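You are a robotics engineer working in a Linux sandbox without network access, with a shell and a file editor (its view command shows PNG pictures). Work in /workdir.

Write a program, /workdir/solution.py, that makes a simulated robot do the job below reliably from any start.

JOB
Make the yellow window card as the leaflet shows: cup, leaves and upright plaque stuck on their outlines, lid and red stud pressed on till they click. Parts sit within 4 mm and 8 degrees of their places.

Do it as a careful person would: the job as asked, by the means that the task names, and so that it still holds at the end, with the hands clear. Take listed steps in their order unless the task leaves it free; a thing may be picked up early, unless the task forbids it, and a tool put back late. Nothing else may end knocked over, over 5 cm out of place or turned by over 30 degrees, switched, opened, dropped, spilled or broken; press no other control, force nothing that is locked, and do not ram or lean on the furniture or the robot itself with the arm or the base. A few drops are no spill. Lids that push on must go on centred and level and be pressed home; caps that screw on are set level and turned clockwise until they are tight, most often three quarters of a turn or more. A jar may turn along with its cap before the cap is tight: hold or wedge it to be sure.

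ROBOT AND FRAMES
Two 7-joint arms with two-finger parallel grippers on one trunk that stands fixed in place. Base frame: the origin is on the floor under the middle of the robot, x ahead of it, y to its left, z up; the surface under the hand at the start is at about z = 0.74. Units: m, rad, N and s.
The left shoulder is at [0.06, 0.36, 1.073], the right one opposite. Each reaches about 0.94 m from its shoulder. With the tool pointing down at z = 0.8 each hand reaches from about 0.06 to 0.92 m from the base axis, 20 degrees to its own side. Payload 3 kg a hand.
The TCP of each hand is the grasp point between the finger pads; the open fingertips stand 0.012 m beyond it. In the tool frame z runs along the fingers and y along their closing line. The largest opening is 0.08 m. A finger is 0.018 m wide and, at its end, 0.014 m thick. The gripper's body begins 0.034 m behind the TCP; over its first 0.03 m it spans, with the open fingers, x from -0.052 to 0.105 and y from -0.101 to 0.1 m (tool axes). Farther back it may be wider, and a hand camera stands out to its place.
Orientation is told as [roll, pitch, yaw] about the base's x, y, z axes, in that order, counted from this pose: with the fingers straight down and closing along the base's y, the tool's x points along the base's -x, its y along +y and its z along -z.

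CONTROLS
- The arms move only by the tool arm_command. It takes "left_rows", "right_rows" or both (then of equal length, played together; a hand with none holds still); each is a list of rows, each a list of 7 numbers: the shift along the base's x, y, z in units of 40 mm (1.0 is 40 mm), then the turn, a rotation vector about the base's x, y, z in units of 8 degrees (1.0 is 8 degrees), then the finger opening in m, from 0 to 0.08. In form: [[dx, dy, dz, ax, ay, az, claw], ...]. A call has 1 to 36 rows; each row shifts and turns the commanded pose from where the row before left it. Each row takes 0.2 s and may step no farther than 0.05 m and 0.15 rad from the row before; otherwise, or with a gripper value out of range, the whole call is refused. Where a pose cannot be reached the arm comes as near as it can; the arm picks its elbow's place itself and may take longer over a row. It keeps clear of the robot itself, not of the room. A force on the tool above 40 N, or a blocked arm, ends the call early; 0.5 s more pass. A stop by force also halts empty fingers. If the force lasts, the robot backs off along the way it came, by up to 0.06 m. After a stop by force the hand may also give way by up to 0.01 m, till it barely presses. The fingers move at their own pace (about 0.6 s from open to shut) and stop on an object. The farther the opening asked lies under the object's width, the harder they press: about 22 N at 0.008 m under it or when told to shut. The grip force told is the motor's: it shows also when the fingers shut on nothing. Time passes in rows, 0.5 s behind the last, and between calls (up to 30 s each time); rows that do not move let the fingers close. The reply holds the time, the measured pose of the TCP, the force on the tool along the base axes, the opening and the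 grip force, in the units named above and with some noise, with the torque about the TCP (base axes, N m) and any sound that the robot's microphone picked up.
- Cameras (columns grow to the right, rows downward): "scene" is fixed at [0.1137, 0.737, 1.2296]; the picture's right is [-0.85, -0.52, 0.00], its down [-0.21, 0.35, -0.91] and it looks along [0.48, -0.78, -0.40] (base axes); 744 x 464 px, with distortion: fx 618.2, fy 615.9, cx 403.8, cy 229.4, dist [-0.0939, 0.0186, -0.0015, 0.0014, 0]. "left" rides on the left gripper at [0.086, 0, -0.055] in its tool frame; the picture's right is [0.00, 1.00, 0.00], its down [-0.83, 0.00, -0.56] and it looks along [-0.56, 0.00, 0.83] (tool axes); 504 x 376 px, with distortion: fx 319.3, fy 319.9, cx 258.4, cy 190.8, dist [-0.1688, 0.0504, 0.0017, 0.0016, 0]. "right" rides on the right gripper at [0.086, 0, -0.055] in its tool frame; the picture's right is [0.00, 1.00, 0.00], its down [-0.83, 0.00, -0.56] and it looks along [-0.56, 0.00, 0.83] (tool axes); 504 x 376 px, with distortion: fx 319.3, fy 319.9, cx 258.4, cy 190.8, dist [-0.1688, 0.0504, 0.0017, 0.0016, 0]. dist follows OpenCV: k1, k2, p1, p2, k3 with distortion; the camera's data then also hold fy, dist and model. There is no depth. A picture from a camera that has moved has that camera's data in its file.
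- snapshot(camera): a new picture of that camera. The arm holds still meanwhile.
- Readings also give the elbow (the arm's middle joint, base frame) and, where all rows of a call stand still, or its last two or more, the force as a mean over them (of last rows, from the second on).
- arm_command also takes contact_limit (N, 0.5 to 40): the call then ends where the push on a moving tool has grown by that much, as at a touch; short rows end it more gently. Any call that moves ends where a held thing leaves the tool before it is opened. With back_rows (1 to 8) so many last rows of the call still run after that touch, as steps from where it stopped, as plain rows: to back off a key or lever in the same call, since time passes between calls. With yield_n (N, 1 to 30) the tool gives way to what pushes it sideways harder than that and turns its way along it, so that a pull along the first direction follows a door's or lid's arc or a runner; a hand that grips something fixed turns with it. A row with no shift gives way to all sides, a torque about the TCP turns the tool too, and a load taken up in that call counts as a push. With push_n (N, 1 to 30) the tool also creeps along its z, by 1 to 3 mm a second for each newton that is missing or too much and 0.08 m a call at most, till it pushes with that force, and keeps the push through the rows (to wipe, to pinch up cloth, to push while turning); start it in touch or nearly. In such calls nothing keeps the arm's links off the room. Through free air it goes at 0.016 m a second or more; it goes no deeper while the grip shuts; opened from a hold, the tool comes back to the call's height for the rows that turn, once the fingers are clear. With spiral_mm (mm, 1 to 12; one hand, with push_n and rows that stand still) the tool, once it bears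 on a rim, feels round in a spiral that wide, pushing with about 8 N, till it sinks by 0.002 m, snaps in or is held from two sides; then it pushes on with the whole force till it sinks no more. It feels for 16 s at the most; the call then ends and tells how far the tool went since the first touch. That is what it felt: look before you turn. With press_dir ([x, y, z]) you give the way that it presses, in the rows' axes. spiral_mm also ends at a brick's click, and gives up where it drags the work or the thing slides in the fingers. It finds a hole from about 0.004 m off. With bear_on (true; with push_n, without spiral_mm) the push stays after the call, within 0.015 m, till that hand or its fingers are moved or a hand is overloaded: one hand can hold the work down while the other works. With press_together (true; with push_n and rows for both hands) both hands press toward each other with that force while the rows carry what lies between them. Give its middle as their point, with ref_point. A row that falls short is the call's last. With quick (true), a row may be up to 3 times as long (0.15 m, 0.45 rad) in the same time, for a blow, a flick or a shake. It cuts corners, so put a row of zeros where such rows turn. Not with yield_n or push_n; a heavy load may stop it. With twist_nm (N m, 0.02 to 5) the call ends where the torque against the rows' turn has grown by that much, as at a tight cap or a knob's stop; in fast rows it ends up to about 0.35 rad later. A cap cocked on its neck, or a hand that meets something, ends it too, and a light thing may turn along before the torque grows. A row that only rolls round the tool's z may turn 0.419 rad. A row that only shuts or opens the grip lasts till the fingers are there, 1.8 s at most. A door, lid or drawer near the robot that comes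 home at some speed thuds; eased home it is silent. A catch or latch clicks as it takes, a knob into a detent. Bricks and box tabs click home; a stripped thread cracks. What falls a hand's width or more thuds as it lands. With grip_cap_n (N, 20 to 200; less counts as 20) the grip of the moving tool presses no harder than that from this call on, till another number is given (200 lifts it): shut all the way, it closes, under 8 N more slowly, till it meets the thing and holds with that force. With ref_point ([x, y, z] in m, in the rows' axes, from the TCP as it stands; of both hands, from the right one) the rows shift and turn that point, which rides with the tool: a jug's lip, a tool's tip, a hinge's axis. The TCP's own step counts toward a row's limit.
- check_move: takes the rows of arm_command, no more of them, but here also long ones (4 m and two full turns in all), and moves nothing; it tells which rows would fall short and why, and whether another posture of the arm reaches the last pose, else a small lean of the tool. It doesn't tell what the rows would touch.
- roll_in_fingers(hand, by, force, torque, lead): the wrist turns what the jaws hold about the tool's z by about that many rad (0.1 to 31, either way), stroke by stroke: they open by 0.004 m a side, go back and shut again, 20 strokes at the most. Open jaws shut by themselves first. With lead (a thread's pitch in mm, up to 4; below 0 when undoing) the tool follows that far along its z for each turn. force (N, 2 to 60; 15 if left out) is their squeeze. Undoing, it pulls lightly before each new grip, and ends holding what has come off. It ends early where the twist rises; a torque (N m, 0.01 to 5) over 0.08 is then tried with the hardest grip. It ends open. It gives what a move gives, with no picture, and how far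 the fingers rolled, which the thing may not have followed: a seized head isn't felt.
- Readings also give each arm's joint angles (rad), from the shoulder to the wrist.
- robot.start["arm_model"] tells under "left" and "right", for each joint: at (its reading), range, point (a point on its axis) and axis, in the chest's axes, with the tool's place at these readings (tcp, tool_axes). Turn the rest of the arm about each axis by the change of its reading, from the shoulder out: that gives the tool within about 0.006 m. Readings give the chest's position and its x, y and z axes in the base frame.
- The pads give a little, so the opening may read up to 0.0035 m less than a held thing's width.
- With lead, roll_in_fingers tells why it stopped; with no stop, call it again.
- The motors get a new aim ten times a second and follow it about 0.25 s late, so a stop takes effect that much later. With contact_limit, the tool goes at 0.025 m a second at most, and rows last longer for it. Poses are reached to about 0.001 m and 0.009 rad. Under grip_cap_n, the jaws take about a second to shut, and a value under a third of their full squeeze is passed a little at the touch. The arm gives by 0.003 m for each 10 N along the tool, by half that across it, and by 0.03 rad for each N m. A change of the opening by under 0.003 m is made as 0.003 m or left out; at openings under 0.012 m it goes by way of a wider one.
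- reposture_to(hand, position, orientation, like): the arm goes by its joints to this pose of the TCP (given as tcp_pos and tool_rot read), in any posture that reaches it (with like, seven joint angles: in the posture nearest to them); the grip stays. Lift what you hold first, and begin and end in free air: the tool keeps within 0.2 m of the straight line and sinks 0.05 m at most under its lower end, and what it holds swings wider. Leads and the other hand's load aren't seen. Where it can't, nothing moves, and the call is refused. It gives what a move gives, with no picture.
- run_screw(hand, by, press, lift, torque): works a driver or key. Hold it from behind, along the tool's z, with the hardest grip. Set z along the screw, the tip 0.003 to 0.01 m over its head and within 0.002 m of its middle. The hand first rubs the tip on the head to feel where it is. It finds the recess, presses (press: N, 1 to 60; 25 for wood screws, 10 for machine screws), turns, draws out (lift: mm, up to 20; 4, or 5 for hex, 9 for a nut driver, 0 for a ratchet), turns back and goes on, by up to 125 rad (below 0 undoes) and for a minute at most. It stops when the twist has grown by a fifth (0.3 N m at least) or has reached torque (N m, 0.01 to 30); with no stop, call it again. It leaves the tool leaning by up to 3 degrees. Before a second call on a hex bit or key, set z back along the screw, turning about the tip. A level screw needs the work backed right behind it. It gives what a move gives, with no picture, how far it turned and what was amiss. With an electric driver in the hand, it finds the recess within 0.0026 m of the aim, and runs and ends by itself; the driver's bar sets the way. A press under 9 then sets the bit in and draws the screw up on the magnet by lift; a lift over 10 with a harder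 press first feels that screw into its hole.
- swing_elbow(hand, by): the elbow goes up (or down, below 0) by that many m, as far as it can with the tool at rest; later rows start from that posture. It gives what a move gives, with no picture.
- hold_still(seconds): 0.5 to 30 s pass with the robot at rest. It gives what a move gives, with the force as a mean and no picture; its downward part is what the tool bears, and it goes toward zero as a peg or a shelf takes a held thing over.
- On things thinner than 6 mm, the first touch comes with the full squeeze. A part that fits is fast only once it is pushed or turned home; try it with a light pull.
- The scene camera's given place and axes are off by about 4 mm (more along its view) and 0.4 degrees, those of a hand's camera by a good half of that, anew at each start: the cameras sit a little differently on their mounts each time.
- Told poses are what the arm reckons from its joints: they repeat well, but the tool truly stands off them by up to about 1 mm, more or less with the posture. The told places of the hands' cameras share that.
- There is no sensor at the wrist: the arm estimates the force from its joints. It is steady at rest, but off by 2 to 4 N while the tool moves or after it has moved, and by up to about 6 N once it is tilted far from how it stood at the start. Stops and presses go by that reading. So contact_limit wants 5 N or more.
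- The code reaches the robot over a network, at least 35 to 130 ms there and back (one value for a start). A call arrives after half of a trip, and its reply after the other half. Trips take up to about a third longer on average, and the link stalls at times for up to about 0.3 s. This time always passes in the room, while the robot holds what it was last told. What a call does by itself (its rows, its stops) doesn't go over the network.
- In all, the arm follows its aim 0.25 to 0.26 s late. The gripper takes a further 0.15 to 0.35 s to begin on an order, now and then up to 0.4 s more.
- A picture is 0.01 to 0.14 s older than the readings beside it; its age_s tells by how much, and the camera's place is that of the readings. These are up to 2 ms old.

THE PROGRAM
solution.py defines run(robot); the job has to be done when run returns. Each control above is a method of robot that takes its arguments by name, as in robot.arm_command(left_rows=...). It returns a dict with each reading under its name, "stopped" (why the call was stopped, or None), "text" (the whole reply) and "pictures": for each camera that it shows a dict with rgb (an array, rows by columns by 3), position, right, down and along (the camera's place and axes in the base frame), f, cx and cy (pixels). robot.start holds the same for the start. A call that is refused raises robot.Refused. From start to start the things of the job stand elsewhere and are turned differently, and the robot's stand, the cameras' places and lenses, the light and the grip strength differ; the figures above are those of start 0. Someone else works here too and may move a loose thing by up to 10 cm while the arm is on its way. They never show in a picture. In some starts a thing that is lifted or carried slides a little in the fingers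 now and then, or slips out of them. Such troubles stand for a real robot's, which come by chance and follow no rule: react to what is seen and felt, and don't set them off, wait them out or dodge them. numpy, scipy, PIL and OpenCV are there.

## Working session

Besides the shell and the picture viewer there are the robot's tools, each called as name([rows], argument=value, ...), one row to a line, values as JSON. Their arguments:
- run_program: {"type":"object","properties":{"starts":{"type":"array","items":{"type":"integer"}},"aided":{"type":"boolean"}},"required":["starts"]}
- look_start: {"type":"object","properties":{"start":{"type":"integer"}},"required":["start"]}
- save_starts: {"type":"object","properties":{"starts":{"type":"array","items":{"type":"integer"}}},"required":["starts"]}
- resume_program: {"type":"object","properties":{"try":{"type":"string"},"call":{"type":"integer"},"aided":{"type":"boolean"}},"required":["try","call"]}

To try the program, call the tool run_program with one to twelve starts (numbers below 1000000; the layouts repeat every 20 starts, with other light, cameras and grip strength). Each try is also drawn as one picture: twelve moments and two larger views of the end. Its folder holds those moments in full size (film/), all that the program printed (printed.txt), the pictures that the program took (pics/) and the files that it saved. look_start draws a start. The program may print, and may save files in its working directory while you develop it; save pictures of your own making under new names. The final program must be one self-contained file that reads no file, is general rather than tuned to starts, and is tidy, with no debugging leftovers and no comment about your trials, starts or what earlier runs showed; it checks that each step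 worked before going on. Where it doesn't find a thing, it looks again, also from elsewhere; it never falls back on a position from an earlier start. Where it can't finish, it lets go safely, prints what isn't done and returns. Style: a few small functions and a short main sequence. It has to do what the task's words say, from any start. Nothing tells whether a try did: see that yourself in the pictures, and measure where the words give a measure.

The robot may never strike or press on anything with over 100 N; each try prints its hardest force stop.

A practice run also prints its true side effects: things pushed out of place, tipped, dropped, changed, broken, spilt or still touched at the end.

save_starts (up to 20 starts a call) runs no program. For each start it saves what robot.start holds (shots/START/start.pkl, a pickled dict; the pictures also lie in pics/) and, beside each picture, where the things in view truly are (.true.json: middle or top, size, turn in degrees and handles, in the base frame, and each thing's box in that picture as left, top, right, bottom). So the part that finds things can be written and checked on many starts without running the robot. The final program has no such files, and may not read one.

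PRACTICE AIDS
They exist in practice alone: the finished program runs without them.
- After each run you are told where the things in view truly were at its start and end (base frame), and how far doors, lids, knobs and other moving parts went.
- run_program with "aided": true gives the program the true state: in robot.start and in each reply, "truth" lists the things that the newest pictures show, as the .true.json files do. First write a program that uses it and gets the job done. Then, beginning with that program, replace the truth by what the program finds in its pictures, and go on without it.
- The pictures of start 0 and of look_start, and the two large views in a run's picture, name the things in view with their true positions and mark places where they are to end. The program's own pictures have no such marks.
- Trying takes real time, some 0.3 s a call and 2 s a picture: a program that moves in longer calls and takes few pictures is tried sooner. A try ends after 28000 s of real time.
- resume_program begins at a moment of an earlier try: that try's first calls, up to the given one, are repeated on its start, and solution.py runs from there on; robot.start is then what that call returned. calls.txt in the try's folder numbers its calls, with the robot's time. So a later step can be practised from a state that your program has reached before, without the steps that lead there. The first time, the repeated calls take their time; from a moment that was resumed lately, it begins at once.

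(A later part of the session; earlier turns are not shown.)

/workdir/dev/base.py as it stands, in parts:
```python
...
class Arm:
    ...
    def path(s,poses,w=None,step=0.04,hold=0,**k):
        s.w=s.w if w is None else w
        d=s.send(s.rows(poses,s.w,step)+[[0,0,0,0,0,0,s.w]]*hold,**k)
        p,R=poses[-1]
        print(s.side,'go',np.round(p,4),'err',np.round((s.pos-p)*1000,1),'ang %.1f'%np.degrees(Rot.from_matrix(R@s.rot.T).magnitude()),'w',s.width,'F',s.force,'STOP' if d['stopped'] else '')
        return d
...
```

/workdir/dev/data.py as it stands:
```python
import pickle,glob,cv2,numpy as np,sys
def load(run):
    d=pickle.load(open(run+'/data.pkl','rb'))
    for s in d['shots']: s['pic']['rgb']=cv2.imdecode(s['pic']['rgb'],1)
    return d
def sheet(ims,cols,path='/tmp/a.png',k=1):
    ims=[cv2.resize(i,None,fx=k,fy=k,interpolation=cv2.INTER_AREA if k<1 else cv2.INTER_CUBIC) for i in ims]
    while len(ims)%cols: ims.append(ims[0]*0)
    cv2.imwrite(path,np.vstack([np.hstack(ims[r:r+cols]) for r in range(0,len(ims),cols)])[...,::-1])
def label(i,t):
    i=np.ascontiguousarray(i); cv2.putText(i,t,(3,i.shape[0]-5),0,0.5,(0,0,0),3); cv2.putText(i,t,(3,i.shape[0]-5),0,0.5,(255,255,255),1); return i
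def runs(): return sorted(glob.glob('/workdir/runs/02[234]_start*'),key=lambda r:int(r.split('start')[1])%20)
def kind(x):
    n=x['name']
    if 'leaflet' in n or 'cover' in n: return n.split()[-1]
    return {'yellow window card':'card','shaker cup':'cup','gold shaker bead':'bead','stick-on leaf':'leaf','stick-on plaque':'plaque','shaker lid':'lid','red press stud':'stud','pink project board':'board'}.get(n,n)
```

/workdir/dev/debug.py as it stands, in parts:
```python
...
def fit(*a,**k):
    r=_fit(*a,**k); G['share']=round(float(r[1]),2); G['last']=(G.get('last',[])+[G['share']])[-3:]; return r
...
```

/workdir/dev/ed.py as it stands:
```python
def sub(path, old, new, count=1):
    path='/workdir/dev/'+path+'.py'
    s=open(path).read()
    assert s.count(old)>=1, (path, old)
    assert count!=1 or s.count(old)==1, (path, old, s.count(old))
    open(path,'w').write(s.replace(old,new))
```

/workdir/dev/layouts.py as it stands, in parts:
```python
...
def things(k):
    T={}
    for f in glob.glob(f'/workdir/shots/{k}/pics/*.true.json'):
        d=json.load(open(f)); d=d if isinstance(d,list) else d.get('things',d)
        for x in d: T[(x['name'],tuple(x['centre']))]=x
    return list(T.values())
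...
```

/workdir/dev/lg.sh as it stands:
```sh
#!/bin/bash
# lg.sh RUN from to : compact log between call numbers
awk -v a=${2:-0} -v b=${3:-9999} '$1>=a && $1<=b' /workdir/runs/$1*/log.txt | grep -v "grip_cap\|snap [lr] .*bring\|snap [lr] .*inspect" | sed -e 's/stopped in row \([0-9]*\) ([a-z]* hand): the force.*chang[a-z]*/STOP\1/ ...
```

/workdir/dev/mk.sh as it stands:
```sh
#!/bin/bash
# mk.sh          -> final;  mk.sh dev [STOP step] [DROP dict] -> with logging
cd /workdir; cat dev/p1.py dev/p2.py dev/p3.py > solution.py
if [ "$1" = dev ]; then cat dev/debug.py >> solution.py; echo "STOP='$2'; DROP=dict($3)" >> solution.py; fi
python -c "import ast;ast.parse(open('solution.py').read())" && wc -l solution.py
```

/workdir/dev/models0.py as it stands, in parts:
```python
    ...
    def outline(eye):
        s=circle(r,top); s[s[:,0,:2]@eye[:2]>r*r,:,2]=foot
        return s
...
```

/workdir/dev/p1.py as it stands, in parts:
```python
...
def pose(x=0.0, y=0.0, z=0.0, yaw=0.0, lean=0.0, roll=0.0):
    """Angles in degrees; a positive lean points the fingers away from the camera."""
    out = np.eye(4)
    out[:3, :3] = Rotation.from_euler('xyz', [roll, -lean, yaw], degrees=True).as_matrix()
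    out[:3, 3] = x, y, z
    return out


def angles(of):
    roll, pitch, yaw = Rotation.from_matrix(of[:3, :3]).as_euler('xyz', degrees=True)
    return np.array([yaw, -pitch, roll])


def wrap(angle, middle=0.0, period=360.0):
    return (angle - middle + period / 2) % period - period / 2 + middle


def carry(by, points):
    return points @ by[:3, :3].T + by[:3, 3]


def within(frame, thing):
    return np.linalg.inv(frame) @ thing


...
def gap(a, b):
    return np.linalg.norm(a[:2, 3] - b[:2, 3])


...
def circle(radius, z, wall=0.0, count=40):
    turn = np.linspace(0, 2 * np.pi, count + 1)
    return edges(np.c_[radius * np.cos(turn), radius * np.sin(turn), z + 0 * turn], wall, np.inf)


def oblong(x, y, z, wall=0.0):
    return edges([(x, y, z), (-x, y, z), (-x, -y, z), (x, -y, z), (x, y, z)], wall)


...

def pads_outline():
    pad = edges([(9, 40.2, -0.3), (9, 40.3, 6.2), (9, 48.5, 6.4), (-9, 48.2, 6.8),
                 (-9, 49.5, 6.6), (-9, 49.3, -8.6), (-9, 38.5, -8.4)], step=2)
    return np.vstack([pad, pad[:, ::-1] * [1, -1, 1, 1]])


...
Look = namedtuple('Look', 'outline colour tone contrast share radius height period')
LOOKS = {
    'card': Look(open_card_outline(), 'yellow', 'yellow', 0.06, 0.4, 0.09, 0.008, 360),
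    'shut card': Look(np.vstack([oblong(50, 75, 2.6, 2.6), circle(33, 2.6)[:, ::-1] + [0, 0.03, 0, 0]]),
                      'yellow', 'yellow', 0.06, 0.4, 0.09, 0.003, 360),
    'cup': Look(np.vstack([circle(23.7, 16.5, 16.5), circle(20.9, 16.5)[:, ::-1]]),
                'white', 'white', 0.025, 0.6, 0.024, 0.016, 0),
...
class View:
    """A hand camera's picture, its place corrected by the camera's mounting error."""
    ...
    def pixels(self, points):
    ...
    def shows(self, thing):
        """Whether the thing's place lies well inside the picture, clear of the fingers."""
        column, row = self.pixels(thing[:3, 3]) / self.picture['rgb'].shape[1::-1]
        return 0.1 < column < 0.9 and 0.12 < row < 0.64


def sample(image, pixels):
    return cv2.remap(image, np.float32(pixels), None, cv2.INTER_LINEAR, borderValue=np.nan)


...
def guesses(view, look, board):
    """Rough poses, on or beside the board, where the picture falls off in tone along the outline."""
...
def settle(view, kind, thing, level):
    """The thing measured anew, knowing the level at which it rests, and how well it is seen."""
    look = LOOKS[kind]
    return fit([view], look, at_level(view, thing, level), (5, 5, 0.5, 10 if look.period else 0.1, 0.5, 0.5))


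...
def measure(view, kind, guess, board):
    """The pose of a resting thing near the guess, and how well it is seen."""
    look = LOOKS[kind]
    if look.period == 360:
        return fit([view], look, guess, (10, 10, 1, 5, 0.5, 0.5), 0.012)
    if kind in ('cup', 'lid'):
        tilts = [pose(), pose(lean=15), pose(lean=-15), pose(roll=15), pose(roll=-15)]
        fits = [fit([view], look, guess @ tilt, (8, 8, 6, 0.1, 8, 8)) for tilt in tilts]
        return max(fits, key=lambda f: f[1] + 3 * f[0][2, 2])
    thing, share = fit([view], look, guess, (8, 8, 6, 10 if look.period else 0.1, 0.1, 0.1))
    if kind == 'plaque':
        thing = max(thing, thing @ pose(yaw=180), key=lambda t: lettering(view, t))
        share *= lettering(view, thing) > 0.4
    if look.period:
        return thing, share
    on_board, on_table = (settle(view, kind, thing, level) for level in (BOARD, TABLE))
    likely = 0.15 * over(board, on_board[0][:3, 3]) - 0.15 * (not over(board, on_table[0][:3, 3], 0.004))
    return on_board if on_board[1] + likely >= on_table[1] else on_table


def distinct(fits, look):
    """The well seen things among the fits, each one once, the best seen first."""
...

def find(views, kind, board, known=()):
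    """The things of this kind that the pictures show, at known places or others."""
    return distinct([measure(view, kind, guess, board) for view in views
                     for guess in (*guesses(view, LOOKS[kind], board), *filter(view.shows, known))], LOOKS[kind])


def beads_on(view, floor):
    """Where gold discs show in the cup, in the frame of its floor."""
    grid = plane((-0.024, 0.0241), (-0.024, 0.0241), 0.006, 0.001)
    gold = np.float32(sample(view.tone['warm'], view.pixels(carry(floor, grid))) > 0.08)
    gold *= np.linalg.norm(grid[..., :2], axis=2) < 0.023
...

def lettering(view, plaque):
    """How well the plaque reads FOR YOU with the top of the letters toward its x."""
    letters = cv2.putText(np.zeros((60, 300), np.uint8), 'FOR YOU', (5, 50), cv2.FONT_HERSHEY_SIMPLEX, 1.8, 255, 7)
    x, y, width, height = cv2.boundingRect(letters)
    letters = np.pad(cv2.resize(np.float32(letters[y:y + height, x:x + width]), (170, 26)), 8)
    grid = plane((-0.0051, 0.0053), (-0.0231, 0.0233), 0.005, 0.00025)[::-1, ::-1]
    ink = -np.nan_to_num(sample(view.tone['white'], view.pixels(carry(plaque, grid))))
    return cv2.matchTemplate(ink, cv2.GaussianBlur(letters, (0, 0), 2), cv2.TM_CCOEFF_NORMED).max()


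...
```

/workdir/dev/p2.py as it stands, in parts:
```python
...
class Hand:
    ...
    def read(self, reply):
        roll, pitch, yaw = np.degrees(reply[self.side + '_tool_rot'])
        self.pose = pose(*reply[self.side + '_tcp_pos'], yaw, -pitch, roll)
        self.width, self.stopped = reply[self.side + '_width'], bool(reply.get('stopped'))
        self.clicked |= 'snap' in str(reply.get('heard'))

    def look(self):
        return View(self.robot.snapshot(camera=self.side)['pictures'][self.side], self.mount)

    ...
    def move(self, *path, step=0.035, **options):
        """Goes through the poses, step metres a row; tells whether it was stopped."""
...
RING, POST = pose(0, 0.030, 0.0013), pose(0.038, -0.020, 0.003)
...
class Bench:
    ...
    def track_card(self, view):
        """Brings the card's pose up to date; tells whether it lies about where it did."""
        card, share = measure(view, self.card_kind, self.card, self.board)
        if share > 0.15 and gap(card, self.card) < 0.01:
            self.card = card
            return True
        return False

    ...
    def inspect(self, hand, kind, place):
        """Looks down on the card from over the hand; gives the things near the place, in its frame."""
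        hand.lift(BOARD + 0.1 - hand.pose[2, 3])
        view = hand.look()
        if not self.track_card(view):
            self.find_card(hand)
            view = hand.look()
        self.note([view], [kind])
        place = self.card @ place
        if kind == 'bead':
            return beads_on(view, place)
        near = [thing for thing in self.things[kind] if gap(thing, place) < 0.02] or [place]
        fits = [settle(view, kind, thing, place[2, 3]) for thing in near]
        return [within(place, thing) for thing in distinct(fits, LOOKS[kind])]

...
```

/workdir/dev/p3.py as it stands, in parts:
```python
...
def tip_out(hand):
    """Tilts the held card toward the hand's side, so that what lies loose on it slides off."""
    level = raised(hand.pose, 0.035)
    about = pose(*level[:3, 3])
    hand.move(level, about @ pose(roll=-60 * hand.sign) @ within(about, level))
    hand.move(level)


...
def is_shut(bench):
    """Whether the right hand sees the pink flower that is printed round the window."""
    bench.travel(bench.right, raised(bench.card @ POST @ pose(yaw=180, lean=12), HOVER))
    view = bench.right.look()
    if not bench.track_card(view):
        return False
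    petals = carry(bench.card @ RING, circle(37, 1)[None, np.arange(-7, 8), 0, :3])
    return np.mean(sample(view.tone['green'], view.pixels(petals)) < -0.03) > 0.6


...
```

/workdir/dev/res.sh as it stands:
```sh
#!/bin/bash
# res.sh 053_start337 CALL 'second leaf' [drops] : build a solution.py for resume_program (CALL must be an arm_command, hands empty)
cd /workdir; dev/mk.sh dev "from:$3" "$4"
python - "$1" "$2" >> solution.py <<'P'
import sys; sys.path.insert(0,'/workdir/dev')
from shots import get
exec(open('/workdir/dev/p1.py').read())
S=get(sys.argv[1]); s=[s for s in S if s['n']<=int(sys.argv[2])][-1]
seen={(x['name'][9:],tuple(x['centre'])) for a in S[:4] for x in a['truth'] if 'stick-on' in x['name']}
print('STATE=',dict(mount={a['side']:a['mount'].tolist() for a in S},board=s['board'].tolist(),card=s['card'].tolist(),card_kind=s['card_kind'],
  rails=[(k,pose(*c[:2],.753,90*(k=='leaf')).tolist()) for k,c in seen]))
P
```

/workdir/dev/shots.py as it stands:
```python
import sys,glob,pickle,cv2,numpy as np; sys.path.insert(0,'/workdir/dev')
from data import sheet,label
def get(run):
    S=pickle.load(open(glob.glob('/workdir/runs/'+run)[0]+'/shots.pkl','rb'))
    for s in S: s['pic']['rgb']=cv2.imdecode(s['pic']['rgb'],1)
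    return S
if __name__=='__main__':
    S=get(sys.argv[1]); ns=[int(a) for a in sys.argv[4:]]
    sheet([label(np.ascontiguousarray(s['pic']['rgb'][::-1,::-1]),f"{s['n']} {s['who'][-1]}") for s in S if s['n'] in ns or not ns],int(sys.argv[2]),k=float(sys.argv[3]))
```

View /workdir/runs/060_start343/film.png

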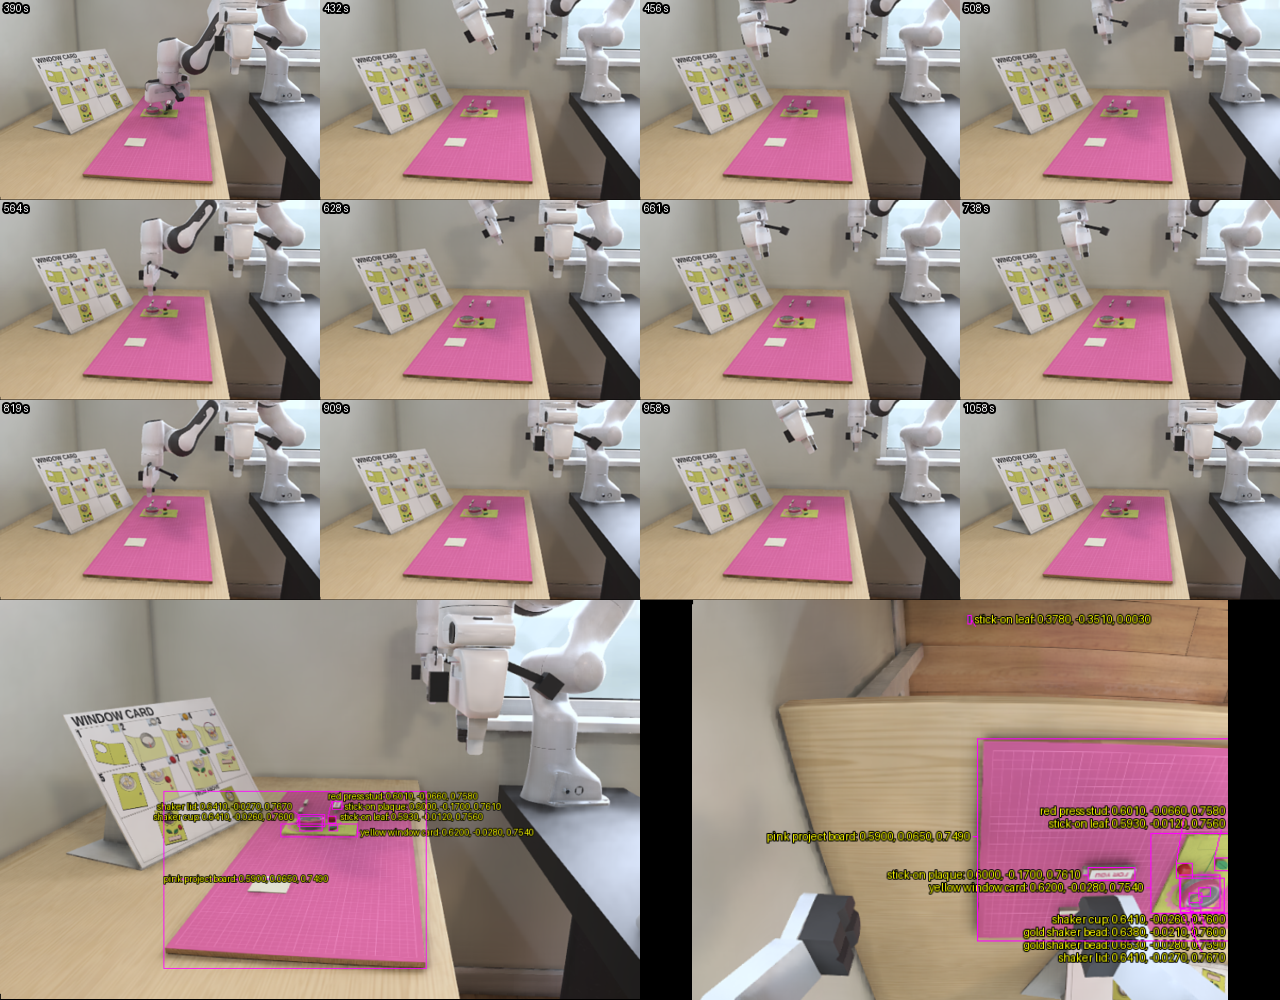

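```bash
cd /workdir && cat > /tmp/d.py <<'E'
import sys,glob; sys.path.insert(0,'/workdir/dev')
from shots import get
exec(open('/workdir/dev/p1.py').read())
np.set_printoptions(precision=1,suppress=True,linewidth=200)
S={s['n']:s for s in get('060_start343')}; out=[]
for n in (105,229,240):
    s=S[n]; v=View(s['pic'],s['mount']); c,sh=measure(v,'shut card',s['card'],s['board'])
    im=cv2.resize(s['pic']['rgb'],None,fx=2,fy=2,interpolation=cv2.INTER_CUBIC)
    l,ls=settle(v,'lid',c@pose(0,.03,.0103),(c@pose(0,.03,.0103))[2,3]); m,ms=measure(v,'lid',c@pose(0,.03,.0103),s['board'])
    print(n,sh,c[:3,3]*1000,ls,l[:3,3]*1000,ms,m[:3,3]*1000,angles(m),[x['centre'] for x in s['truth'] if 'lid' in x['name']])
    for k,t in (('shut card',c),('lid',l)):
        for p in v.pixels(carry(t,LOOKS[k].outline[:,0,:3])): cv2.circle(im,tuple(np.int32(p*2+.5).clip(-99,9999)),1,(0,0,255),-1)
    out.append(im[150:752,290:720][::-1,::-1])
cv2.imwrite('/tmp/a.png',np.hstack(out)[...,::-1])
E
python /tmp/d.py; head -3 runs/059_start337/calls.txt; sed -n '314,319p' runs/059_start337/calls.txt; wc -l runs/059_start337/calls.txt
```

```text
105 0.46190476190476193 [622.9  86.6 752. ] 1.0 [654.5  87.6 762.6] 1.0 [654.3  87.6 762.7] [-89.2  -0.1  -0.4] [[0.654, 0.088, 0.766]]
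229 0.5476190476190477 [624.1 -32.4 752.3] 1.0 [655.5 -32.  762.5] 1.0 [655.7 -31.9 761.9] [-89.4  -0.   -0.4] [[0.656, -0.032, 0.766]]
240 0.38571428571428573 [616.4 -32.1 752.7] 0.1 [643.8 -34.  763. ] 0.125 [644.5 -34.7 762.7] [-89.5   0.    0.4] [[0.656, -0.032, 0.801]]
1 3.2 s arm_command
2 5.0 s arm_command
3 5.0 s snapshot
314 490.1 s arm_command
315 492.0 s arm_command
316 493.3 s arm_command
317 496.3 s arm_command
318 498.6 s arm_command
319 502.6 s arm_command
476 runs/059_start337/calls.txt
```

View /tmp/a.png

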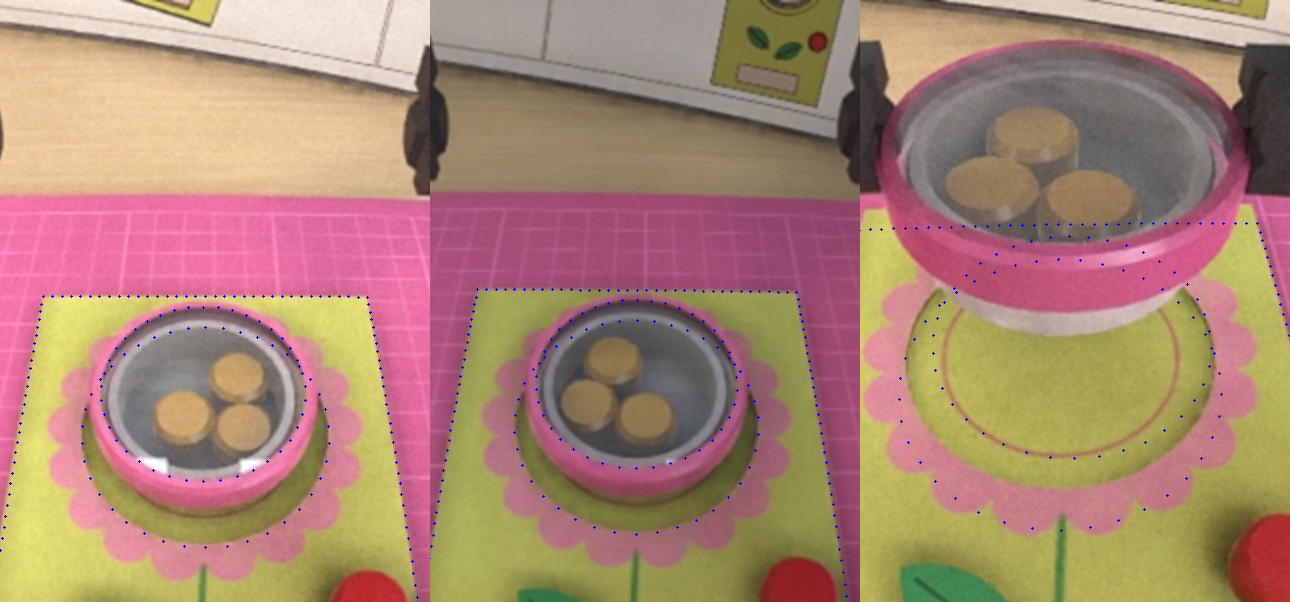

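```bash
cd /workdir && cat > /tmp/e.py <<'E'
import sys,glob,os; sys.path.insert(0,'/workdir/dev')
from shots import get
from multiprocessing import Pool
exec(open('/workdir/dev/p1.py').read()); cv2.setNumThreads(1)
np.set_printoptions(precision=2,suppress=True,linewidth=200)
L=LOOKS['shut card']; box=oblong(50,75,2.6,2.6); up=[0,.03,0,0]
V={'old':L.outline,'flip':np.vstack([box,circle(33,2.6)+up]),'both':np.vstack([box,circle(33,2.6)+up,circle(42,2.6)[:,::-1]+up])}
def job(d):
    R=[]
    for s in get(d.split('/')[-1]):
        c=[x for x in s['truth'] if x['name']=='yellow window card']
        if s['card_kind']!='shut card' or not c or c[0]['tilt']>1: continue
        c=c[0]; v=View(s['pic'],s['mount']); w=s['who'][-1]
        for n,o in V.items():
            LOOKS['shut card']=L._replace(outline=o)
            if w in('survey','find_card'):
                F=find([v],'shut card',s['board']); t=pose(*c['centre'][:2],.75,c['yaw'])
                R.append(((w,n),'unseen' if not F and not v.shows(t) else 'miss' if not F else 'ok' if gap(F[0],t)<.006 and abs(angles(within(t,F[0]))[0])<4 else 'WRONG'))
            elif w in('bring','inspect','is_shut','grasp') and gap(s['card'],pose(*c['centre']))<.01 and (w!='grasp' or s['kind']):
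                p,sh=measure(v,'shut card',s['card'],s['board']); e=(p[:3,3]-[*c['centre'][:2],.75])*1000
                R.append(((w+' '+str(s['kind']),n),[*e,wrap(angles(p)[0]-c['yaw']),sh]))
    return R
R={}
for o in Pool(os.cpu_count()).map(job,sorted(sum((glob.glob(f'/workdir/runs/{r}*') for r in ('052','053','059','060','039')),[]))):
    for k,x in o: R.setdefault(k,[]).append(x)
for k,x in sorted(R.items()):
    print(k,len(x),{a:x.count(a) for a in set(x)} if type(x[0])==str else f"{np.mean(x,0)} sd {np.std(x,0)} max {np.abs(x).max(0)[:2]} minshare {np.min(x,0)[4]:.2f}")
E
python /tmp/e.py
```

```text
('bring leaf', 'both') 139 [-0.36  0.23  2.02 -0.05  0.61] sd [0.69 0.89 0.4  0.35 0.12] max [2.1  2.75] minshare 0.43
('bring leaf', 'flip') 139 [-0.36  0.23  2.03 -0.05  0.66] sd [0.69 0.89 0.4  0.36 0.13] max [2.1  2.76] minshare 0.48
('bring leaf', 'old') 139 [-0.36  0.23  2.01 -0.04  0.57] sd [0.69 0.9  0.4  0.36 0.11] max [2.1  2.78] minshare 0.41
('bring lid', 'both') 8 [-0.39 -0.01  2.92 -0.19  0.48] sd [0.19 0.52 0.22 0.19 0.05] max [0.7  0.78] minshare 0.40
('bring lid', 'flip') 8 [-0.35 -0.02  2.92 -0.19  0.51] sd [0.19 0.52 0.22 0.19 0.06] max [0.67 0.79] minshare 0.43
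('bring lid', 'old') 8 [-9.74 -0.07  2.94 -0.18  0.4 ] sd [0.45 0.53 0.22 0.19 0.03] max [10.17  0.8 ] minshare 0.36
('bring plaque', 'both') 74 [-0.93  0.03  2.13 -0.09  0.51] sd [0.52 0.57 0.41 0.38 0.08] max [2.03 1.62] minshare 0.30
('bring plaque', 'flip') 74 [-0.89  0.03  2.14 -0.09  0.55] sd [0.78 0.57 0.41 0.38 0.1 ] max [4.54 1.59] minshare 0.38
('bring plaque', 'old') 74 [-0.91  0.02  2.11 -0.09  0.47] sd [0.78 0.57 0.42 0.38 0.12] max [4.51 1.59] minshare 0.30
('bring stud', 'both') 68 [-0.1  -0.72  1.37 -0.06  0.6 ] sd [0.86 0.9  0.4  0.3  0.06] max [1.82 3.02] minshare 0.55
('bring stud', 'flip') 68 [-0.11 -0.71  1.37 -0.06  0.64] sd [0.86 0.9  0.4  0.3  0.07] max [1.84 3.01] minshare 0.58
('bring stud', 'old') 68 [-0.12 -0.75  1.36 -0.1   0.54] sd [0.86 0.9  0.4  0.29 0.06] max [1.79 3.05] minshare 0.47
('grasp lid', 'both') 5 [-0.48 -0.07  2.78 -0.15  0.5 ] sd [0.19 0.4  0.11 0.19 0.01] max [0.73 0.7 ] minshare 0.49
('grasp lid', 'flip') 5 [-0.45 -0.08  2.78 -0.15  0.53] sd [0.19 0.4  0.12 0.19 0.01] max [0.7  0.71] minshare 0.52
('grasp lid', 'old') 5 [-8.28 -0.12  2.81 -0.15  0.41] sd [0.23 0.41 0.11 0.19 0.02] max [8.6  0.74] minshare 0.39
('grasp plaque', 'both') 4 [-1.    0.18  2.09  0.04  0.58] sd [0.36 0.38 0.37 0.46 0.02] max [1.58 0.62] minshare 0.55
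('grasp plaque', 'flip') 4 [-1.01  0.18  2.1   0.04  0.64] sd [0.36 0.38 0.37 0.46 0.01] max [1.59 0.63] minshare 0.62
('grasp plaque', 'old') 4 [-1.03  0.18  2.1   0.04  0.56] sd [0.36 0.38 0.37 0.46 0.01] max [1.62 0.63] minshare 0.55
('inspect None', 'both') 249 [-0.51  0.    2.21 -0.04  0.78] sd [0.7  0.89 0.49 0.36 0.05] max [2.44 2.92] minshare 0.48
('inspect None', 'flip') 249 [-0.5   0.    2.21 -0.03  0.83] sd [0.7  0.89 0.5  0.36 0.06] max [2.44 2.92] minshare 0.52
('inspect None', 'old') 249 [-0.52  0.01  2.21 -0.03  0.73] sd [0.7  0.9  0.5  0.36 0.05] max [2.45 2.95] minshare 0.46
('is_shut None', 'both') 34 [-0.09 -0.64  1.39 -0.03  0.71] sd [0.91 0.86 0.38 0.28 0.02] max [1.88 2.61] minshare 0.67
('is_shut None', 'flip') 34 [-0.09 -0.64  1.39 -0.03  0.76] sd [0.91 0.86 0.38 0.28 0.02] max [1.87 2.61] minshare 0.73
('is_shut None', 'old') 34 [-0.1  -0.66  1.38 -0.06  0.65] sd [0.91 0.87 0.38 0.28 0.02] max [1.88 2.63] minshare 0.61
('survey', 'both') 116 {'miss': 13, 'ok': 42, 'unseen': 53, 'WRONG': 8}
('survey', 'flip') 116 {'miss': 8, 'ok': 7, 'unseen': 49, 'WRONG': 52}
('survey', 'old') 116 {'ok': 55, 'unseen': 45, 'WRONG': 16}
```

```bash
cd /workdir && python - <<'E'
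import sys; sys.path.insert(0,'dev')
from ed import sub
sub('p1','''def pads_outline():''','''def shut_card_outline():
    flower = np.vstack([circle(33, 2.6), circle(42, 2.6)[:, ::-1]])
    return np.vstack([oblong(50, 75, 2.6, 2.6), flower + [0, 0.03, 0, 0]])


def pads_outline():''')
sub('p1',"""    'shut card': Look(np.vstack([oblong(50, 75, 2.6, 2.6), circle(33, 2.6)[:, ::-1] + [0, 0.03, 0, 0]]),
                      'yellow', 'yellow', 0.06, 0.4, 0.09, 0.003, 360),""","""    'shut card': Look(shut_card_outline(), 'yellow', 'yellow', 0.06, 0.4, 0.09, 0.003, 360),""")
sub('p1','''def lettering(view, plaque):''','''def petals(view, card):
    """Which points round the window show the pink flower that is printed on the cover's outside."""
    ring = carry(card, circle(37, 2.6)[None, :, 0, :3] + [0, 0.03, 0])
    return sample(view.tone['green'], view.pixels(ring))[0] < -0.03


def lettering(view, plaque):''')
sub('p1','''    if look.period == 360:
        return fit([view], look, guess, (10, 10, 1, 5, 0.5, 0.5), 0.012)
''','''    if look.period == 360:
        return fit([view], look, guess, (10, 10, 1, 5, 0.5, 0.5), 0.012)
''')
sub('p1','''def find(views, kind, board, known=()):
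    """The things of this kind that the pictures show, at known places or others."""
    return distinct([measure(view, kind, guess, board) for view in views
                     for guess in (*guesses(view, LOOKS[kind], board), *filter(view.shows, known))], LOOKS[kind])
''','''def find(views, kind, board, known=()):
    """The things of this kind that the pictures show, at known places or others."""
    fits = []
    for view in views:
        for guess in (*guesses(view, LOOKS[kind], board), *filter(view.shows, known)):
            if kind == 'shut card':
                guess = max(guess, guess @ pose(yaw=180), key=lambda card: petals(view, card).sum())
            fits.append(measure(view, kind, guess, board))
    return distinct(fits, LOOKS[kind])
''')
sub('p3','''    """Whether the right hand sees the pink flower that is printed round the window."""''','''    """Whether the right hand sees the printed flower on its side of the window."""''')
sub('p3','''    if not bench.track_card(view):
        return False
    petals = carry(bench.card @ RING, circle(37, 1)[None, np.arange(-7, 8), 0, :3])
    return np.mean(sample(view.tone['green'], view.pixels(petals)) < -0.03) > 0.6
''','''    return bench.track_card(view) and petals(view, bench.card)[np.arange(-7, 8)].mean() > 0.6
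''')
sub('p2',"near = [thing for thing in self.things[kind] if gap(thing, place) < 0.02] or [place]","near = [place] + [thing for thing in self.things[kind] if gap(thing, place) < 0.02]")
sub('p3','''    hand.move(level, about @ pose(roll=-60 * hand.sign) @ within(about, level))
    hand.move(level)
''','''    tilts = [about @ pose(roll=-roll * hand.sign) @ within(about, level) for roll in range(0, 57, 4)]
    hand.move(*tilts)
    hand.move(*tilts[::-1])
''')
E
sed -i "s/^V=.*/V={'both':L.outline}/; s/'WRONG'))/'WRONG %s:%s %.0f %.0f'%(d[-16:],s['n'],1000*gap(F[0],t),angles(within(t,F[0]))[0])))/; s/R.append(((w+' '+str(s\['kind'\]),n),\[\*e,wrap(angles(p)\[0\]-c\['yaw'\]),sh\]))/w=='is_shut' and R.append(((w,n),[*e,petals(v,p)[np.arange(-7,8)].mean(),petals(v,p)[np.arange(-7,8)].mean()]))/" /tmp/e.py; python /tmp/e.py
```

```text
('is_shut', 'both') 34 [-0.09 -0.64  1.39  1.    1.  ] sd [0.91 0.86 0.38 0.   0.  ] max [1.88 2.61] minshare 1.00
('survey', 'both') 116 {'WRONG uns/053_start333:282 5 -180': 1, 'WRONG uns/060_start343:332 0 -180': 1, 'WRONG uns/060_start343:359 0 -180': 1, 'WRONG uns/052_start328:286 12 180': 1, 'miss': 13, 'unseen': 53, 'WRONG uns/060_start343:326 0 -180': 1, 'WRONG uns/039_start236:263 3 -180': 1, 'ok': 41, 'WRONG uns/060_start343:365 0 180': 1, 'WRONG uns/060_start343:299 1 180': 1, 'WRONG uns/060_start343:285 1 180': 1}
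```

```bash
cd /workdir && python - <<'E'
import sys; sys.path.insert(0,'dev')
from ed import sub
sub('p1','''    fits = []
    for view in views:
        for guess in (*guesses(view, LOOKS[kind], board), *filter(view.shows, known)):
            if kind == 'shut card':
                guess = max(guess, guess @ pose(yaw=180), key=lambda card: petals(view, card).sum())
            fits.append(measure(view, kind, guess, board))
    return distinct(fits, LOOKS[kind])
''','''    rough = [(view, guess) for view in views
             for guess in (*guesses(view, LOOKS[kind], board), *filter(view.shows, known))]
    if kind == 'shut card':
        rough = [(view, guess @ turn) for (view, guess), turn in product(rough, (pose(), pose(yaw=180)))
                 if petals(view, guess @ turn).mean() > 0.4]
    return distinct([measure(view, kind, guess, board) for view, guess in rough], LOOKS[kind])
''')
E
cat > /tmp/e.py <<'E'
import sys,glob,os,itertools; sys.path.insert(0,'/workdir/dev')
from shots import get
from multiprocessing import Pool
exec(open('/workdir/dev/p1.py').read()); cv2.setNumThreads(1)
def job(d):
    R=[]; S=[s for s in get(d.split('/')[-1]) if s['card_kind']=='shut card']; sv=[s for s in S if s['who'][-1]=='survey']
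    for w,g in [('survey',sv[i:i+4]) for i in range(0,len(sv)-3,4)]+[('one',[s]) for s in sv]+[('inspect',[s]) for s in S if s['who'][-1]=='inspect'][::3]:
        c=[x for s in g for x in s['truth'] if x['name']=='yellow window card']
        if not c: continue
        c=c[0]; t=pose(*c['centre'][:2],.75,c['yaw']); V=[View(s['pic'],s['mount']) for s in g]; F=find(V,'shut card',g[0]['board'])
        R.append((w,'unseen' if not F and not any(v.shows(t) for v in V) else 'miss' if not F else 'ok' if gap(F[0],t)<.006 and abs(angles(within(t,F[0]))[0])<4 else 'WRONG %s:%s %.0f %.0f'%(d[-12:],g[0]['n'],1000*gap(F[0],t),angles(within(t,F[0]))[0])))
    return R
import collections
print(collections.Counter(sum(Pool(os.cpu_count()).map(job,sorted(sum((glob.glob(f'/workdir/runs/{r}*') for r in ('052','053','059','060','039','042')),[]))),[])))
E
python /tmp/e.py
```

```text
Counter({('one', 'unseen'): 96, ('inspect', 'ok'): 60, ('one', 'ok'): 52, ('inspect', 'miss'): 35, ('survey', 'ok'): 26, ('inspect', 'unseen'): 21, ('one', 'miss'): 17, ('survey', 'unseen'): 6, ('survey', 'miss'): 5, ('inspect', 'WRONG 053_start342:296 15 180'): 1, ('survey', 'WRONG 060_start343:277 1 180'): 1, ('survey', 'WRONG 060_start343:291 1 180'): 1, ('survey', 'WRONG 060_start343:324 0 -180'): 1, ('survey', 'WRONG 060_start343:357 0 -180'): 1, ('one', 'WRONG 060_start343:285 1 180'): 1, ('one', 'WRONG 060_start343:299 1 180'): 1, ('one', 'WRONG 060_start343:326 0 -180'): 1, ('one', 'WRONG 060_start343:332 0 -180'): 1, ('one', 'WRONG 060_start343:359 0 -180'): 1})
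```

```bash
cd /workdir && cat > /tmp/f.py <<'E'
import sys,glob,os,itertools; sys.path.insert(0,'/workdir/dev')
from shots import get
exec(open('/workdir/dev/p1.py').read()); np.set_printoptions(precision=2,suppress=True,linewidth=200)
out=[]
for run,ns in (('060_start343',(285,326)),('053_start342',None)):
    S=[s for s in get(run) if s['card_kind']=='shut card' and (s['n'] in ns if ns else s['who'][-1]=='inspect')][:4]
    for s in S:
        v=View(s['pic'],s['mount']); c=s['card']; c0=[x for x in s['truth'] if x['name']=='yellow window card'][0]; c=pose(*c0['centre'][:2],.752,c0['yaw'])
        def ring(card,t): return np.nanpercentile(sample(v.tone[t],v.pixels(carry(card, circle(37, 2.6)[None, :, 0, :3] + [0, 0.03, 0]))),[10,50,90])
        print(s['n'],'green',ring(c,'green'),ring(c@pose(yaw=180),'green'),'yellow',ring(c,'yellow'),ring(c@pose(yaw=180),'yellow'),'share',[round(measure(v,'shut card',c@pose(yaw=y),s['board'])[1],2) for y in (0,180)],
          'guesses',[(round(1000*gap(g,c)),round(angles(within(c,g))[0])) for g in guesses(v,LOOKS['shut card'],s['board'])])
E
python /tmp/f.py 2>&1 | grep -v -i "warn\|return"
```

```text
285 green [-0.16 -0.13 -0.01] [-0.15 -0.   -0.  ] yellow [-0.18 -0.14 -0.02] [-0.19  0.19  0.19] share [np.float64(0.64), np.float64(0.54)] guesses [(14, -176)]
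326 green [-0.16 -0.13  0.  ] [-0.18  0.    0.01] yellow [-0.2  -0.14 -0.01] [-0.24  0.2   0.21] share [np.float64(0.65), np.float64(0.54)] guesses [(13, 4)]
196 green [-0.18 -0.16 -0.  ] [-0.27 -0.01 -0.  ] yellow [-0.23 -0.19 -0.03] [-0.35  0.17  0.19] share [np.float64(0.74), np.float64(0.58)] guesses [(8, -1)]
218 green [-0.18 -0.16 -0.03] [-0.23 -0.01 -0.  ] yellow [-0.23 -0.18 -0.05] [-0.3   0.18  0.19] share [np.float64(0.8), np.float64(0.66)] guesses [(11, -1)]
225 green [-0.18 -0.16 -0.03] [-0.21 -0.01 -0.  ] yellow [-0.23 -0.18 -0.05] [-0.27  0.18  0.19] share [np.float64(0.8), np.float64(0.66)] guesses [(11, -1)]
262 green [-0.17 -0.16 -0.02] [-0.17 -0.01 -0.  ] yellow [-0.22 -0.18 -0.04] [-0.2   0.18  0.19] share [np.float64(0.8), np.float64(0.65)] guesses [(11, 4)]
```

```bash
cd /workdir && python - <<'E'
import sys; sys.path.insert(0,'dev')
from ed import sub
sub('p1','''    rough = [(view, guess) for view in views
             for guess in (*guesses(view, LOOKS[kind], board), *filter(view.shows, known))]
    if kind == 'shut card':
        rough = [(view, guess @ turn) for (view, guess), turn in product(rough, (pose(), pose(yaw=180)))
                 if petals(view, guess @ turn).mean() > 0.4]
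    return distinct([measure(view, kind, guess, board) for view, guess in rough], LOOKS[kind])
''','''    look, turns = LOOKS[kind], (0, 180) if kind == 'shut card' else (0,)
    return distinct([measure(view, kind, guess @ pose(yaw=yaw), board) for view, yaw in product(views, turns)
                     for guess in (*guesses(view, look, board), *filter(view.shows, known))], look)
''')
sub('p1','''def petals(view, card):
    """Which points round the window show the pink flower that is printed on the cover's outside."""
    ring = carry(card, circle(37, 2.6)[None, :, 0, :3] + [0, 0.03, 0])
    return sample(view.tone['green'], view.pixels(ring))[0] < -0.03


''','')
sub('p3','''    return bench.track_card(view) and petals(view, bench.card)[np.arange(-7, 8)].mean() > 0.6
''','''    if not bench.track_card(view):
        return False
    petals = carry(bench.card @ RING, circle(37, 1)[None, np.arange(-7, 8), 0, :3])
    return np.mean(sample(view.tone['yellow'], view.pixels(petals)) < 0) > 0.6
''')
E
python /tmp/e.py
```

```text
Counter({('inspect', 'ok'): 110, ('one', 'ok'): 81, ('one', 'unseen'): 76, ('survey', 'ok'): 35, ('one', 'miss'): 13, ('survey', 'unseen'): 6, ('inspect', 'miss'): 5, ('inspect', 'unseen'): 2})
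```

```bash
cd /workdir && dev/res.sh 053_start343 315 'second leaf'
```

```text
1296 solution.py
```

resume_program(try="053_start343", call=315, aided=true)

```text
start 343: the program ran to its end; ended at 855 s after 200 calls; force stops 0; side effects: none; picture: runs/061_start343/film.png
truly, at the start (base frame, m): yellow window card middle [0.59, 0.058, 0.754], turned -8.0 degrees; shaker cup middle [0.537, 0.296, 0.758], turned -99.0 degrees; gold shaker bead middle [0.518, 0.381, 0.754], turned 140.0 degrees; gold shaker bead middle [0.561, 0.421, 0.754], turned -76.0 degrees; gold shaker bead middle [0.763, 0.331, 0.744], turned -125.0 degrees; stick-on leaf middle [0.68, -0.135, 0.761], turned -90.0 degrees; stick-on leaf middle [0.68, -0.205, 0.761], turned -90.0 degrees; stick-on plaque middle [0.6, -0.17, 0.761], turned -90.0 degrees; shaker lid middle [0.7, 0.364, 0.755], turned 28.0 degrees; red press stud middle [0.722, -0.001, 0.755], turned 100.0 degrees; yellow window card cover middle [0.491, 0.063, 0.76], turned to 11.0 degrees (shut 180.0, open 0.0); pink project board middle [0.59, 0.065, 0.749], turned -90.0 degrees
truly, at the end (base frame, m): yellow window card middle [0.624, 0.089, 0.754], turned -90.0 degrees; shaker cup middle [0.654, 0.089, 0.76], turned -179.0 degrees; gold shaker bead middle [0.649, 0.093, 0.759], turned 63.0 degrees; gold shaker bead middle [0.664, 0.081, 0.759], turned -153.0 degrees; gold shaker bead middle [0.649, 0.078, 0.759], turned 155.0 degrees; stick-on leaf middle [0.591, 0.076, 0.756], turned 125.0 degrees; stick-on leaf middle [0.597, 0.105, 0.756], turned -126.0 degrees; stick-on plaque middle [0.562, 0.09, 0.756], turned -90.0 degrees; shaker lid middle [0.654, 0.088, 0.766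], turned -52.0 degrees; red press stud middle [0.603, 0.052, 0.758], turned -166.0 degrees; yellow window card cover middle [0.615, 0.089, 0.753], turned to 179.7 degrees (shut 180.0, open 0.0); pink project board middle [0.59, 0.065, 0.749], turned -90.0 degrees
truly, parts that move: yellow window card cover turns from 180 (shut) to 0 (open) degrees: 11 at the start, 11 to 180.1 on the way, 179.7 at the end
The card is made.
```

```bash
cd /workdir && dev/lg.sh 061_start343 0 400 150 | grep -v "snap\|track_card True\|repost\|c8\|c6\|push_n\|check_hold True"; dev/res.sh 053_start337 248 'second leaf'
```

```text
0 === step second leaf
12 survey {'cup': 1, 'lid': 1, 'bead': 3, 'stud': 1, 'leaf': 1, 'plaque': 1} card [621.4 -32.9 750.8][-89.1 -0.3 -0.1]
24 survey {'cup': 1, 'lid': 1, 'bead': 3, 'stud': 1, 'leaf': 1, 'plaque': 1} card [621.5 -32.8 750.9][-89.1 -0.3 -0.1]
38 survey {'cup': 1, 'lid': 1, 'bead': 3, 'stud': 1, 'leaf': 1, 'plaque': 1} card [621.0 -34.1 751.2][-88.5 -0.1 0.1]
52 survey {'cup': 1, 'lid': 1, 'bead': 3, 'stud': 1, 'leaf': 1, 'plaque': 1} card [621.0 -34.1 751.2][-88.5 -0.1 0.1]
68 survey {'cup': 1, 'lid': 1, 'bead': 3, 'stud': 1, 'leaf': 1, 'plaque': 1} card [621.5 -33.1 750.9][-89.1 -0.3 -0.1]
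84 survey {'cup': 1, 'lid': 1, 'bead': 3, 'stud': 1, 'leaf': 1, 'plaque': 1} card [621.1 -34.2 751.1][-88.5 -0.1 0.1]
98 survey {'cup': 1, 'lid': 1, 'bead': 3, 'stud': 1, 'leaf': 1, 'plaque': 1} card [621.1 -34.2 751.1][-88.5 -0.1 0.1]
117 inspect lid 1.0 [0 0.8 0][0 0 -0.1]Terr[-0.1 0 1.7] yaw-52.0
124 inspect lid 1.0 [0.1 0.7 -0.1][0 0 -0.1]Terr[0 0.2 2.1] yaw-52.0
136 survey {'cup': 0, 'lid': 1, 'bead': 3, 'stud': 1, 'leaf': 2, 'plaque': 1} card [621.3 87.9 751.4][-90.3 0.3 0.2]
146 grasp True left leaf [591.6 -44.0 754.5][131.0 0 0] grip [180.  -0.   0.] 
158 inspect leaf 1.0 [-0.1 0.2 -0.1][0.4 0 0]Terr[-0.2 1.0 1.7] yaw125.0
165 inspect leaf 1.0 [0 -0.1 -0.1][0.6 0 0]Terr[0 1.0 1.7] yaw126.0
165 === step plaque
175 grasp True right plaque [599.8 -170.4 759.2][0.1 0 0] grip [ 0. -0.  0.] 
187 inspect plaque 1.0 [-1.8 0.1 -0.2][0.3 -0.1 0]Terr[-0.8 -0.6 1.9] yaw-90.0
194 inspect plaque 1.0 [-1.6 0.3 -0.2][0.2 -0.1 0]Terr[-0.6 -0.6 1.8] yaw-90.0
1296 solution.py
```

resume_program(try="053_start337", call=248, aided=true)

```text
start 337: the program ran to its end; ended at 634 s after 155 calls; force stops 0; side effects: none; picture: runs/062_start337/film.png
truly, at the start (base frame, m): yellow window card middle [0.493, 0.051, 0.754], turned 114.0 degrees; shaker cup middle [0.732, 0.421, 0.758], turned -67.0 degrees; gold shaker bead middle [0.589, 0.402, 0.754], turned 174.0 degrees; gold shaker bead middle [0.549, 0.192, 0.754], turned -114.0 degrees; gold shaker bead middle [0.471, 0.205, 0.754], turned -34.0 degrees; stick-on leaf middle [0.68, -0.135, 0.761], turned -90.0 degrees; stick-on leaf middle [0.68, -0.205, 0.761], turned -90.0 degrees; stick-on plaque middle [0.6, -0.17, 0.761], turned -90.0 degrees; shaker lid middle [0.699, 0.056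, 0.755], turned -111.0 degrees; red press stud middle [0.49, -0.22, 0.755], turned 93.0 degrees; yellow window card cover middle [0.542, -0.036, 0.76], turned to 11.0 degrees (shut 180.0, open 0.0); pink project board middle [0.59, 0.065, 0.749], turned -90.0 degrees; window card leaflet middle [0.922, 0.053, 0.873], turned -97.0 degrees
truly, at the end (base frame, m): yellow window card middle [0.628, 0.092, 0.754], turned -89.0 degrees; shaker cup middle [0.658, 0.091, 0.759], turned 93.0 degrees; gold shaker bead middle [0.657, 0.095, 0.759], turned -34.0 degrees; gold shaker bead middle [0.648, 0.082, 0.759], turned 42.0 degrees; gold shaker bead middle [0.668, 0.083, 0.759], turned 130.0 degrees; stick-on leaf middle [0.596, 0.077, 0.756], turned 126.0 degrees; stick-on leaf middle [0.602, 0.108, 0.756], turned -124.0 degrees; stick-on plaque middle [0.566, 0.091, 0.756], turned -89.0 degrees; shaker lid middle [0.658, 0.091, 0.766], turned 59.0 degrees; red press stud middle [0.609, 0.055, 0.758], turned -175.0 degrees; yellow window card cover middle [0.62, 0.092, 0.753], turned to 179.7 degrees (shut 180.0, open 0.0); pink project board middle [0.59, 0.065, 0.749], turned -90.0 degrees
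truly, parts that move: yellow window card cover turns from 180 (shut) to 0 (open) degrees: 11 at the start, 11 to 180.1 on the way, 179.7 at the end
The card is made.
```

```bash
cd /workdir && dev/lg.sh 062_start337 50 400 200 | grep -v "snap\|track_card True\|repost\|c8\|c6\|push_n\|check_hold True"
```

```text
55 grasp False right leaf [627.4 -50.4 753.2][-3.1 0 0] grip [90. -0.  0.] SPARE
72 inspect lid 1.0 [0.9 -0.6 0][0 0 -0.1]Terr[-0.3 0.1 1.2] yaw58.0
79 inspect lid 1.0 [1.0 -0.6 0][0 0 -0.1]Terr[0.2 -0.4 1.3] yaw59.0
91 survey {'cup': 0, 'lid': 1, 'bead': 3, 'stud': 1, 'leaf': 2, 'plaque': 1} card [625.8 90.8 751.3][-89.4 0.2 0.2]
101 grasp True left leaf [613.9 -100.5 754.0][161.3 0 0] grip [180.  -0.   0.] 
113 inspect leaf 1.0 [1.1 -0.3 0][-0.2 0 0]Terr[-0.5 0.3 1.6] yaw126.0
120 inspect leaf 1.0 [1.1 -0.4 0][0.1 0 0]Terr[-0.3 -0.2 1.6] yaw126.0
120 === step plaque
130 grasp True right plaque [600.4 -170.2 757.7][0.1 0 0] grip [ 0. -0.  0.] 
142 inspect plaque 1.0 [-2.0 0 -0.2][0 -0.1 0]Terr[-0.8 -1.2 1.1] yaw-89.0
149 inspect plaque 1.0 [-1.9 0.1 -0.2][0 -0.1 0]Terr[-0.1 -0.3 1.0] yaw-89.0
```

```bash
cd /workdir && dev/mk.sh dev "" "cup=1,bead=1,lid=1,stud=1,leaf=1,plaque=1"
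```

```text
1296 solution.py
```

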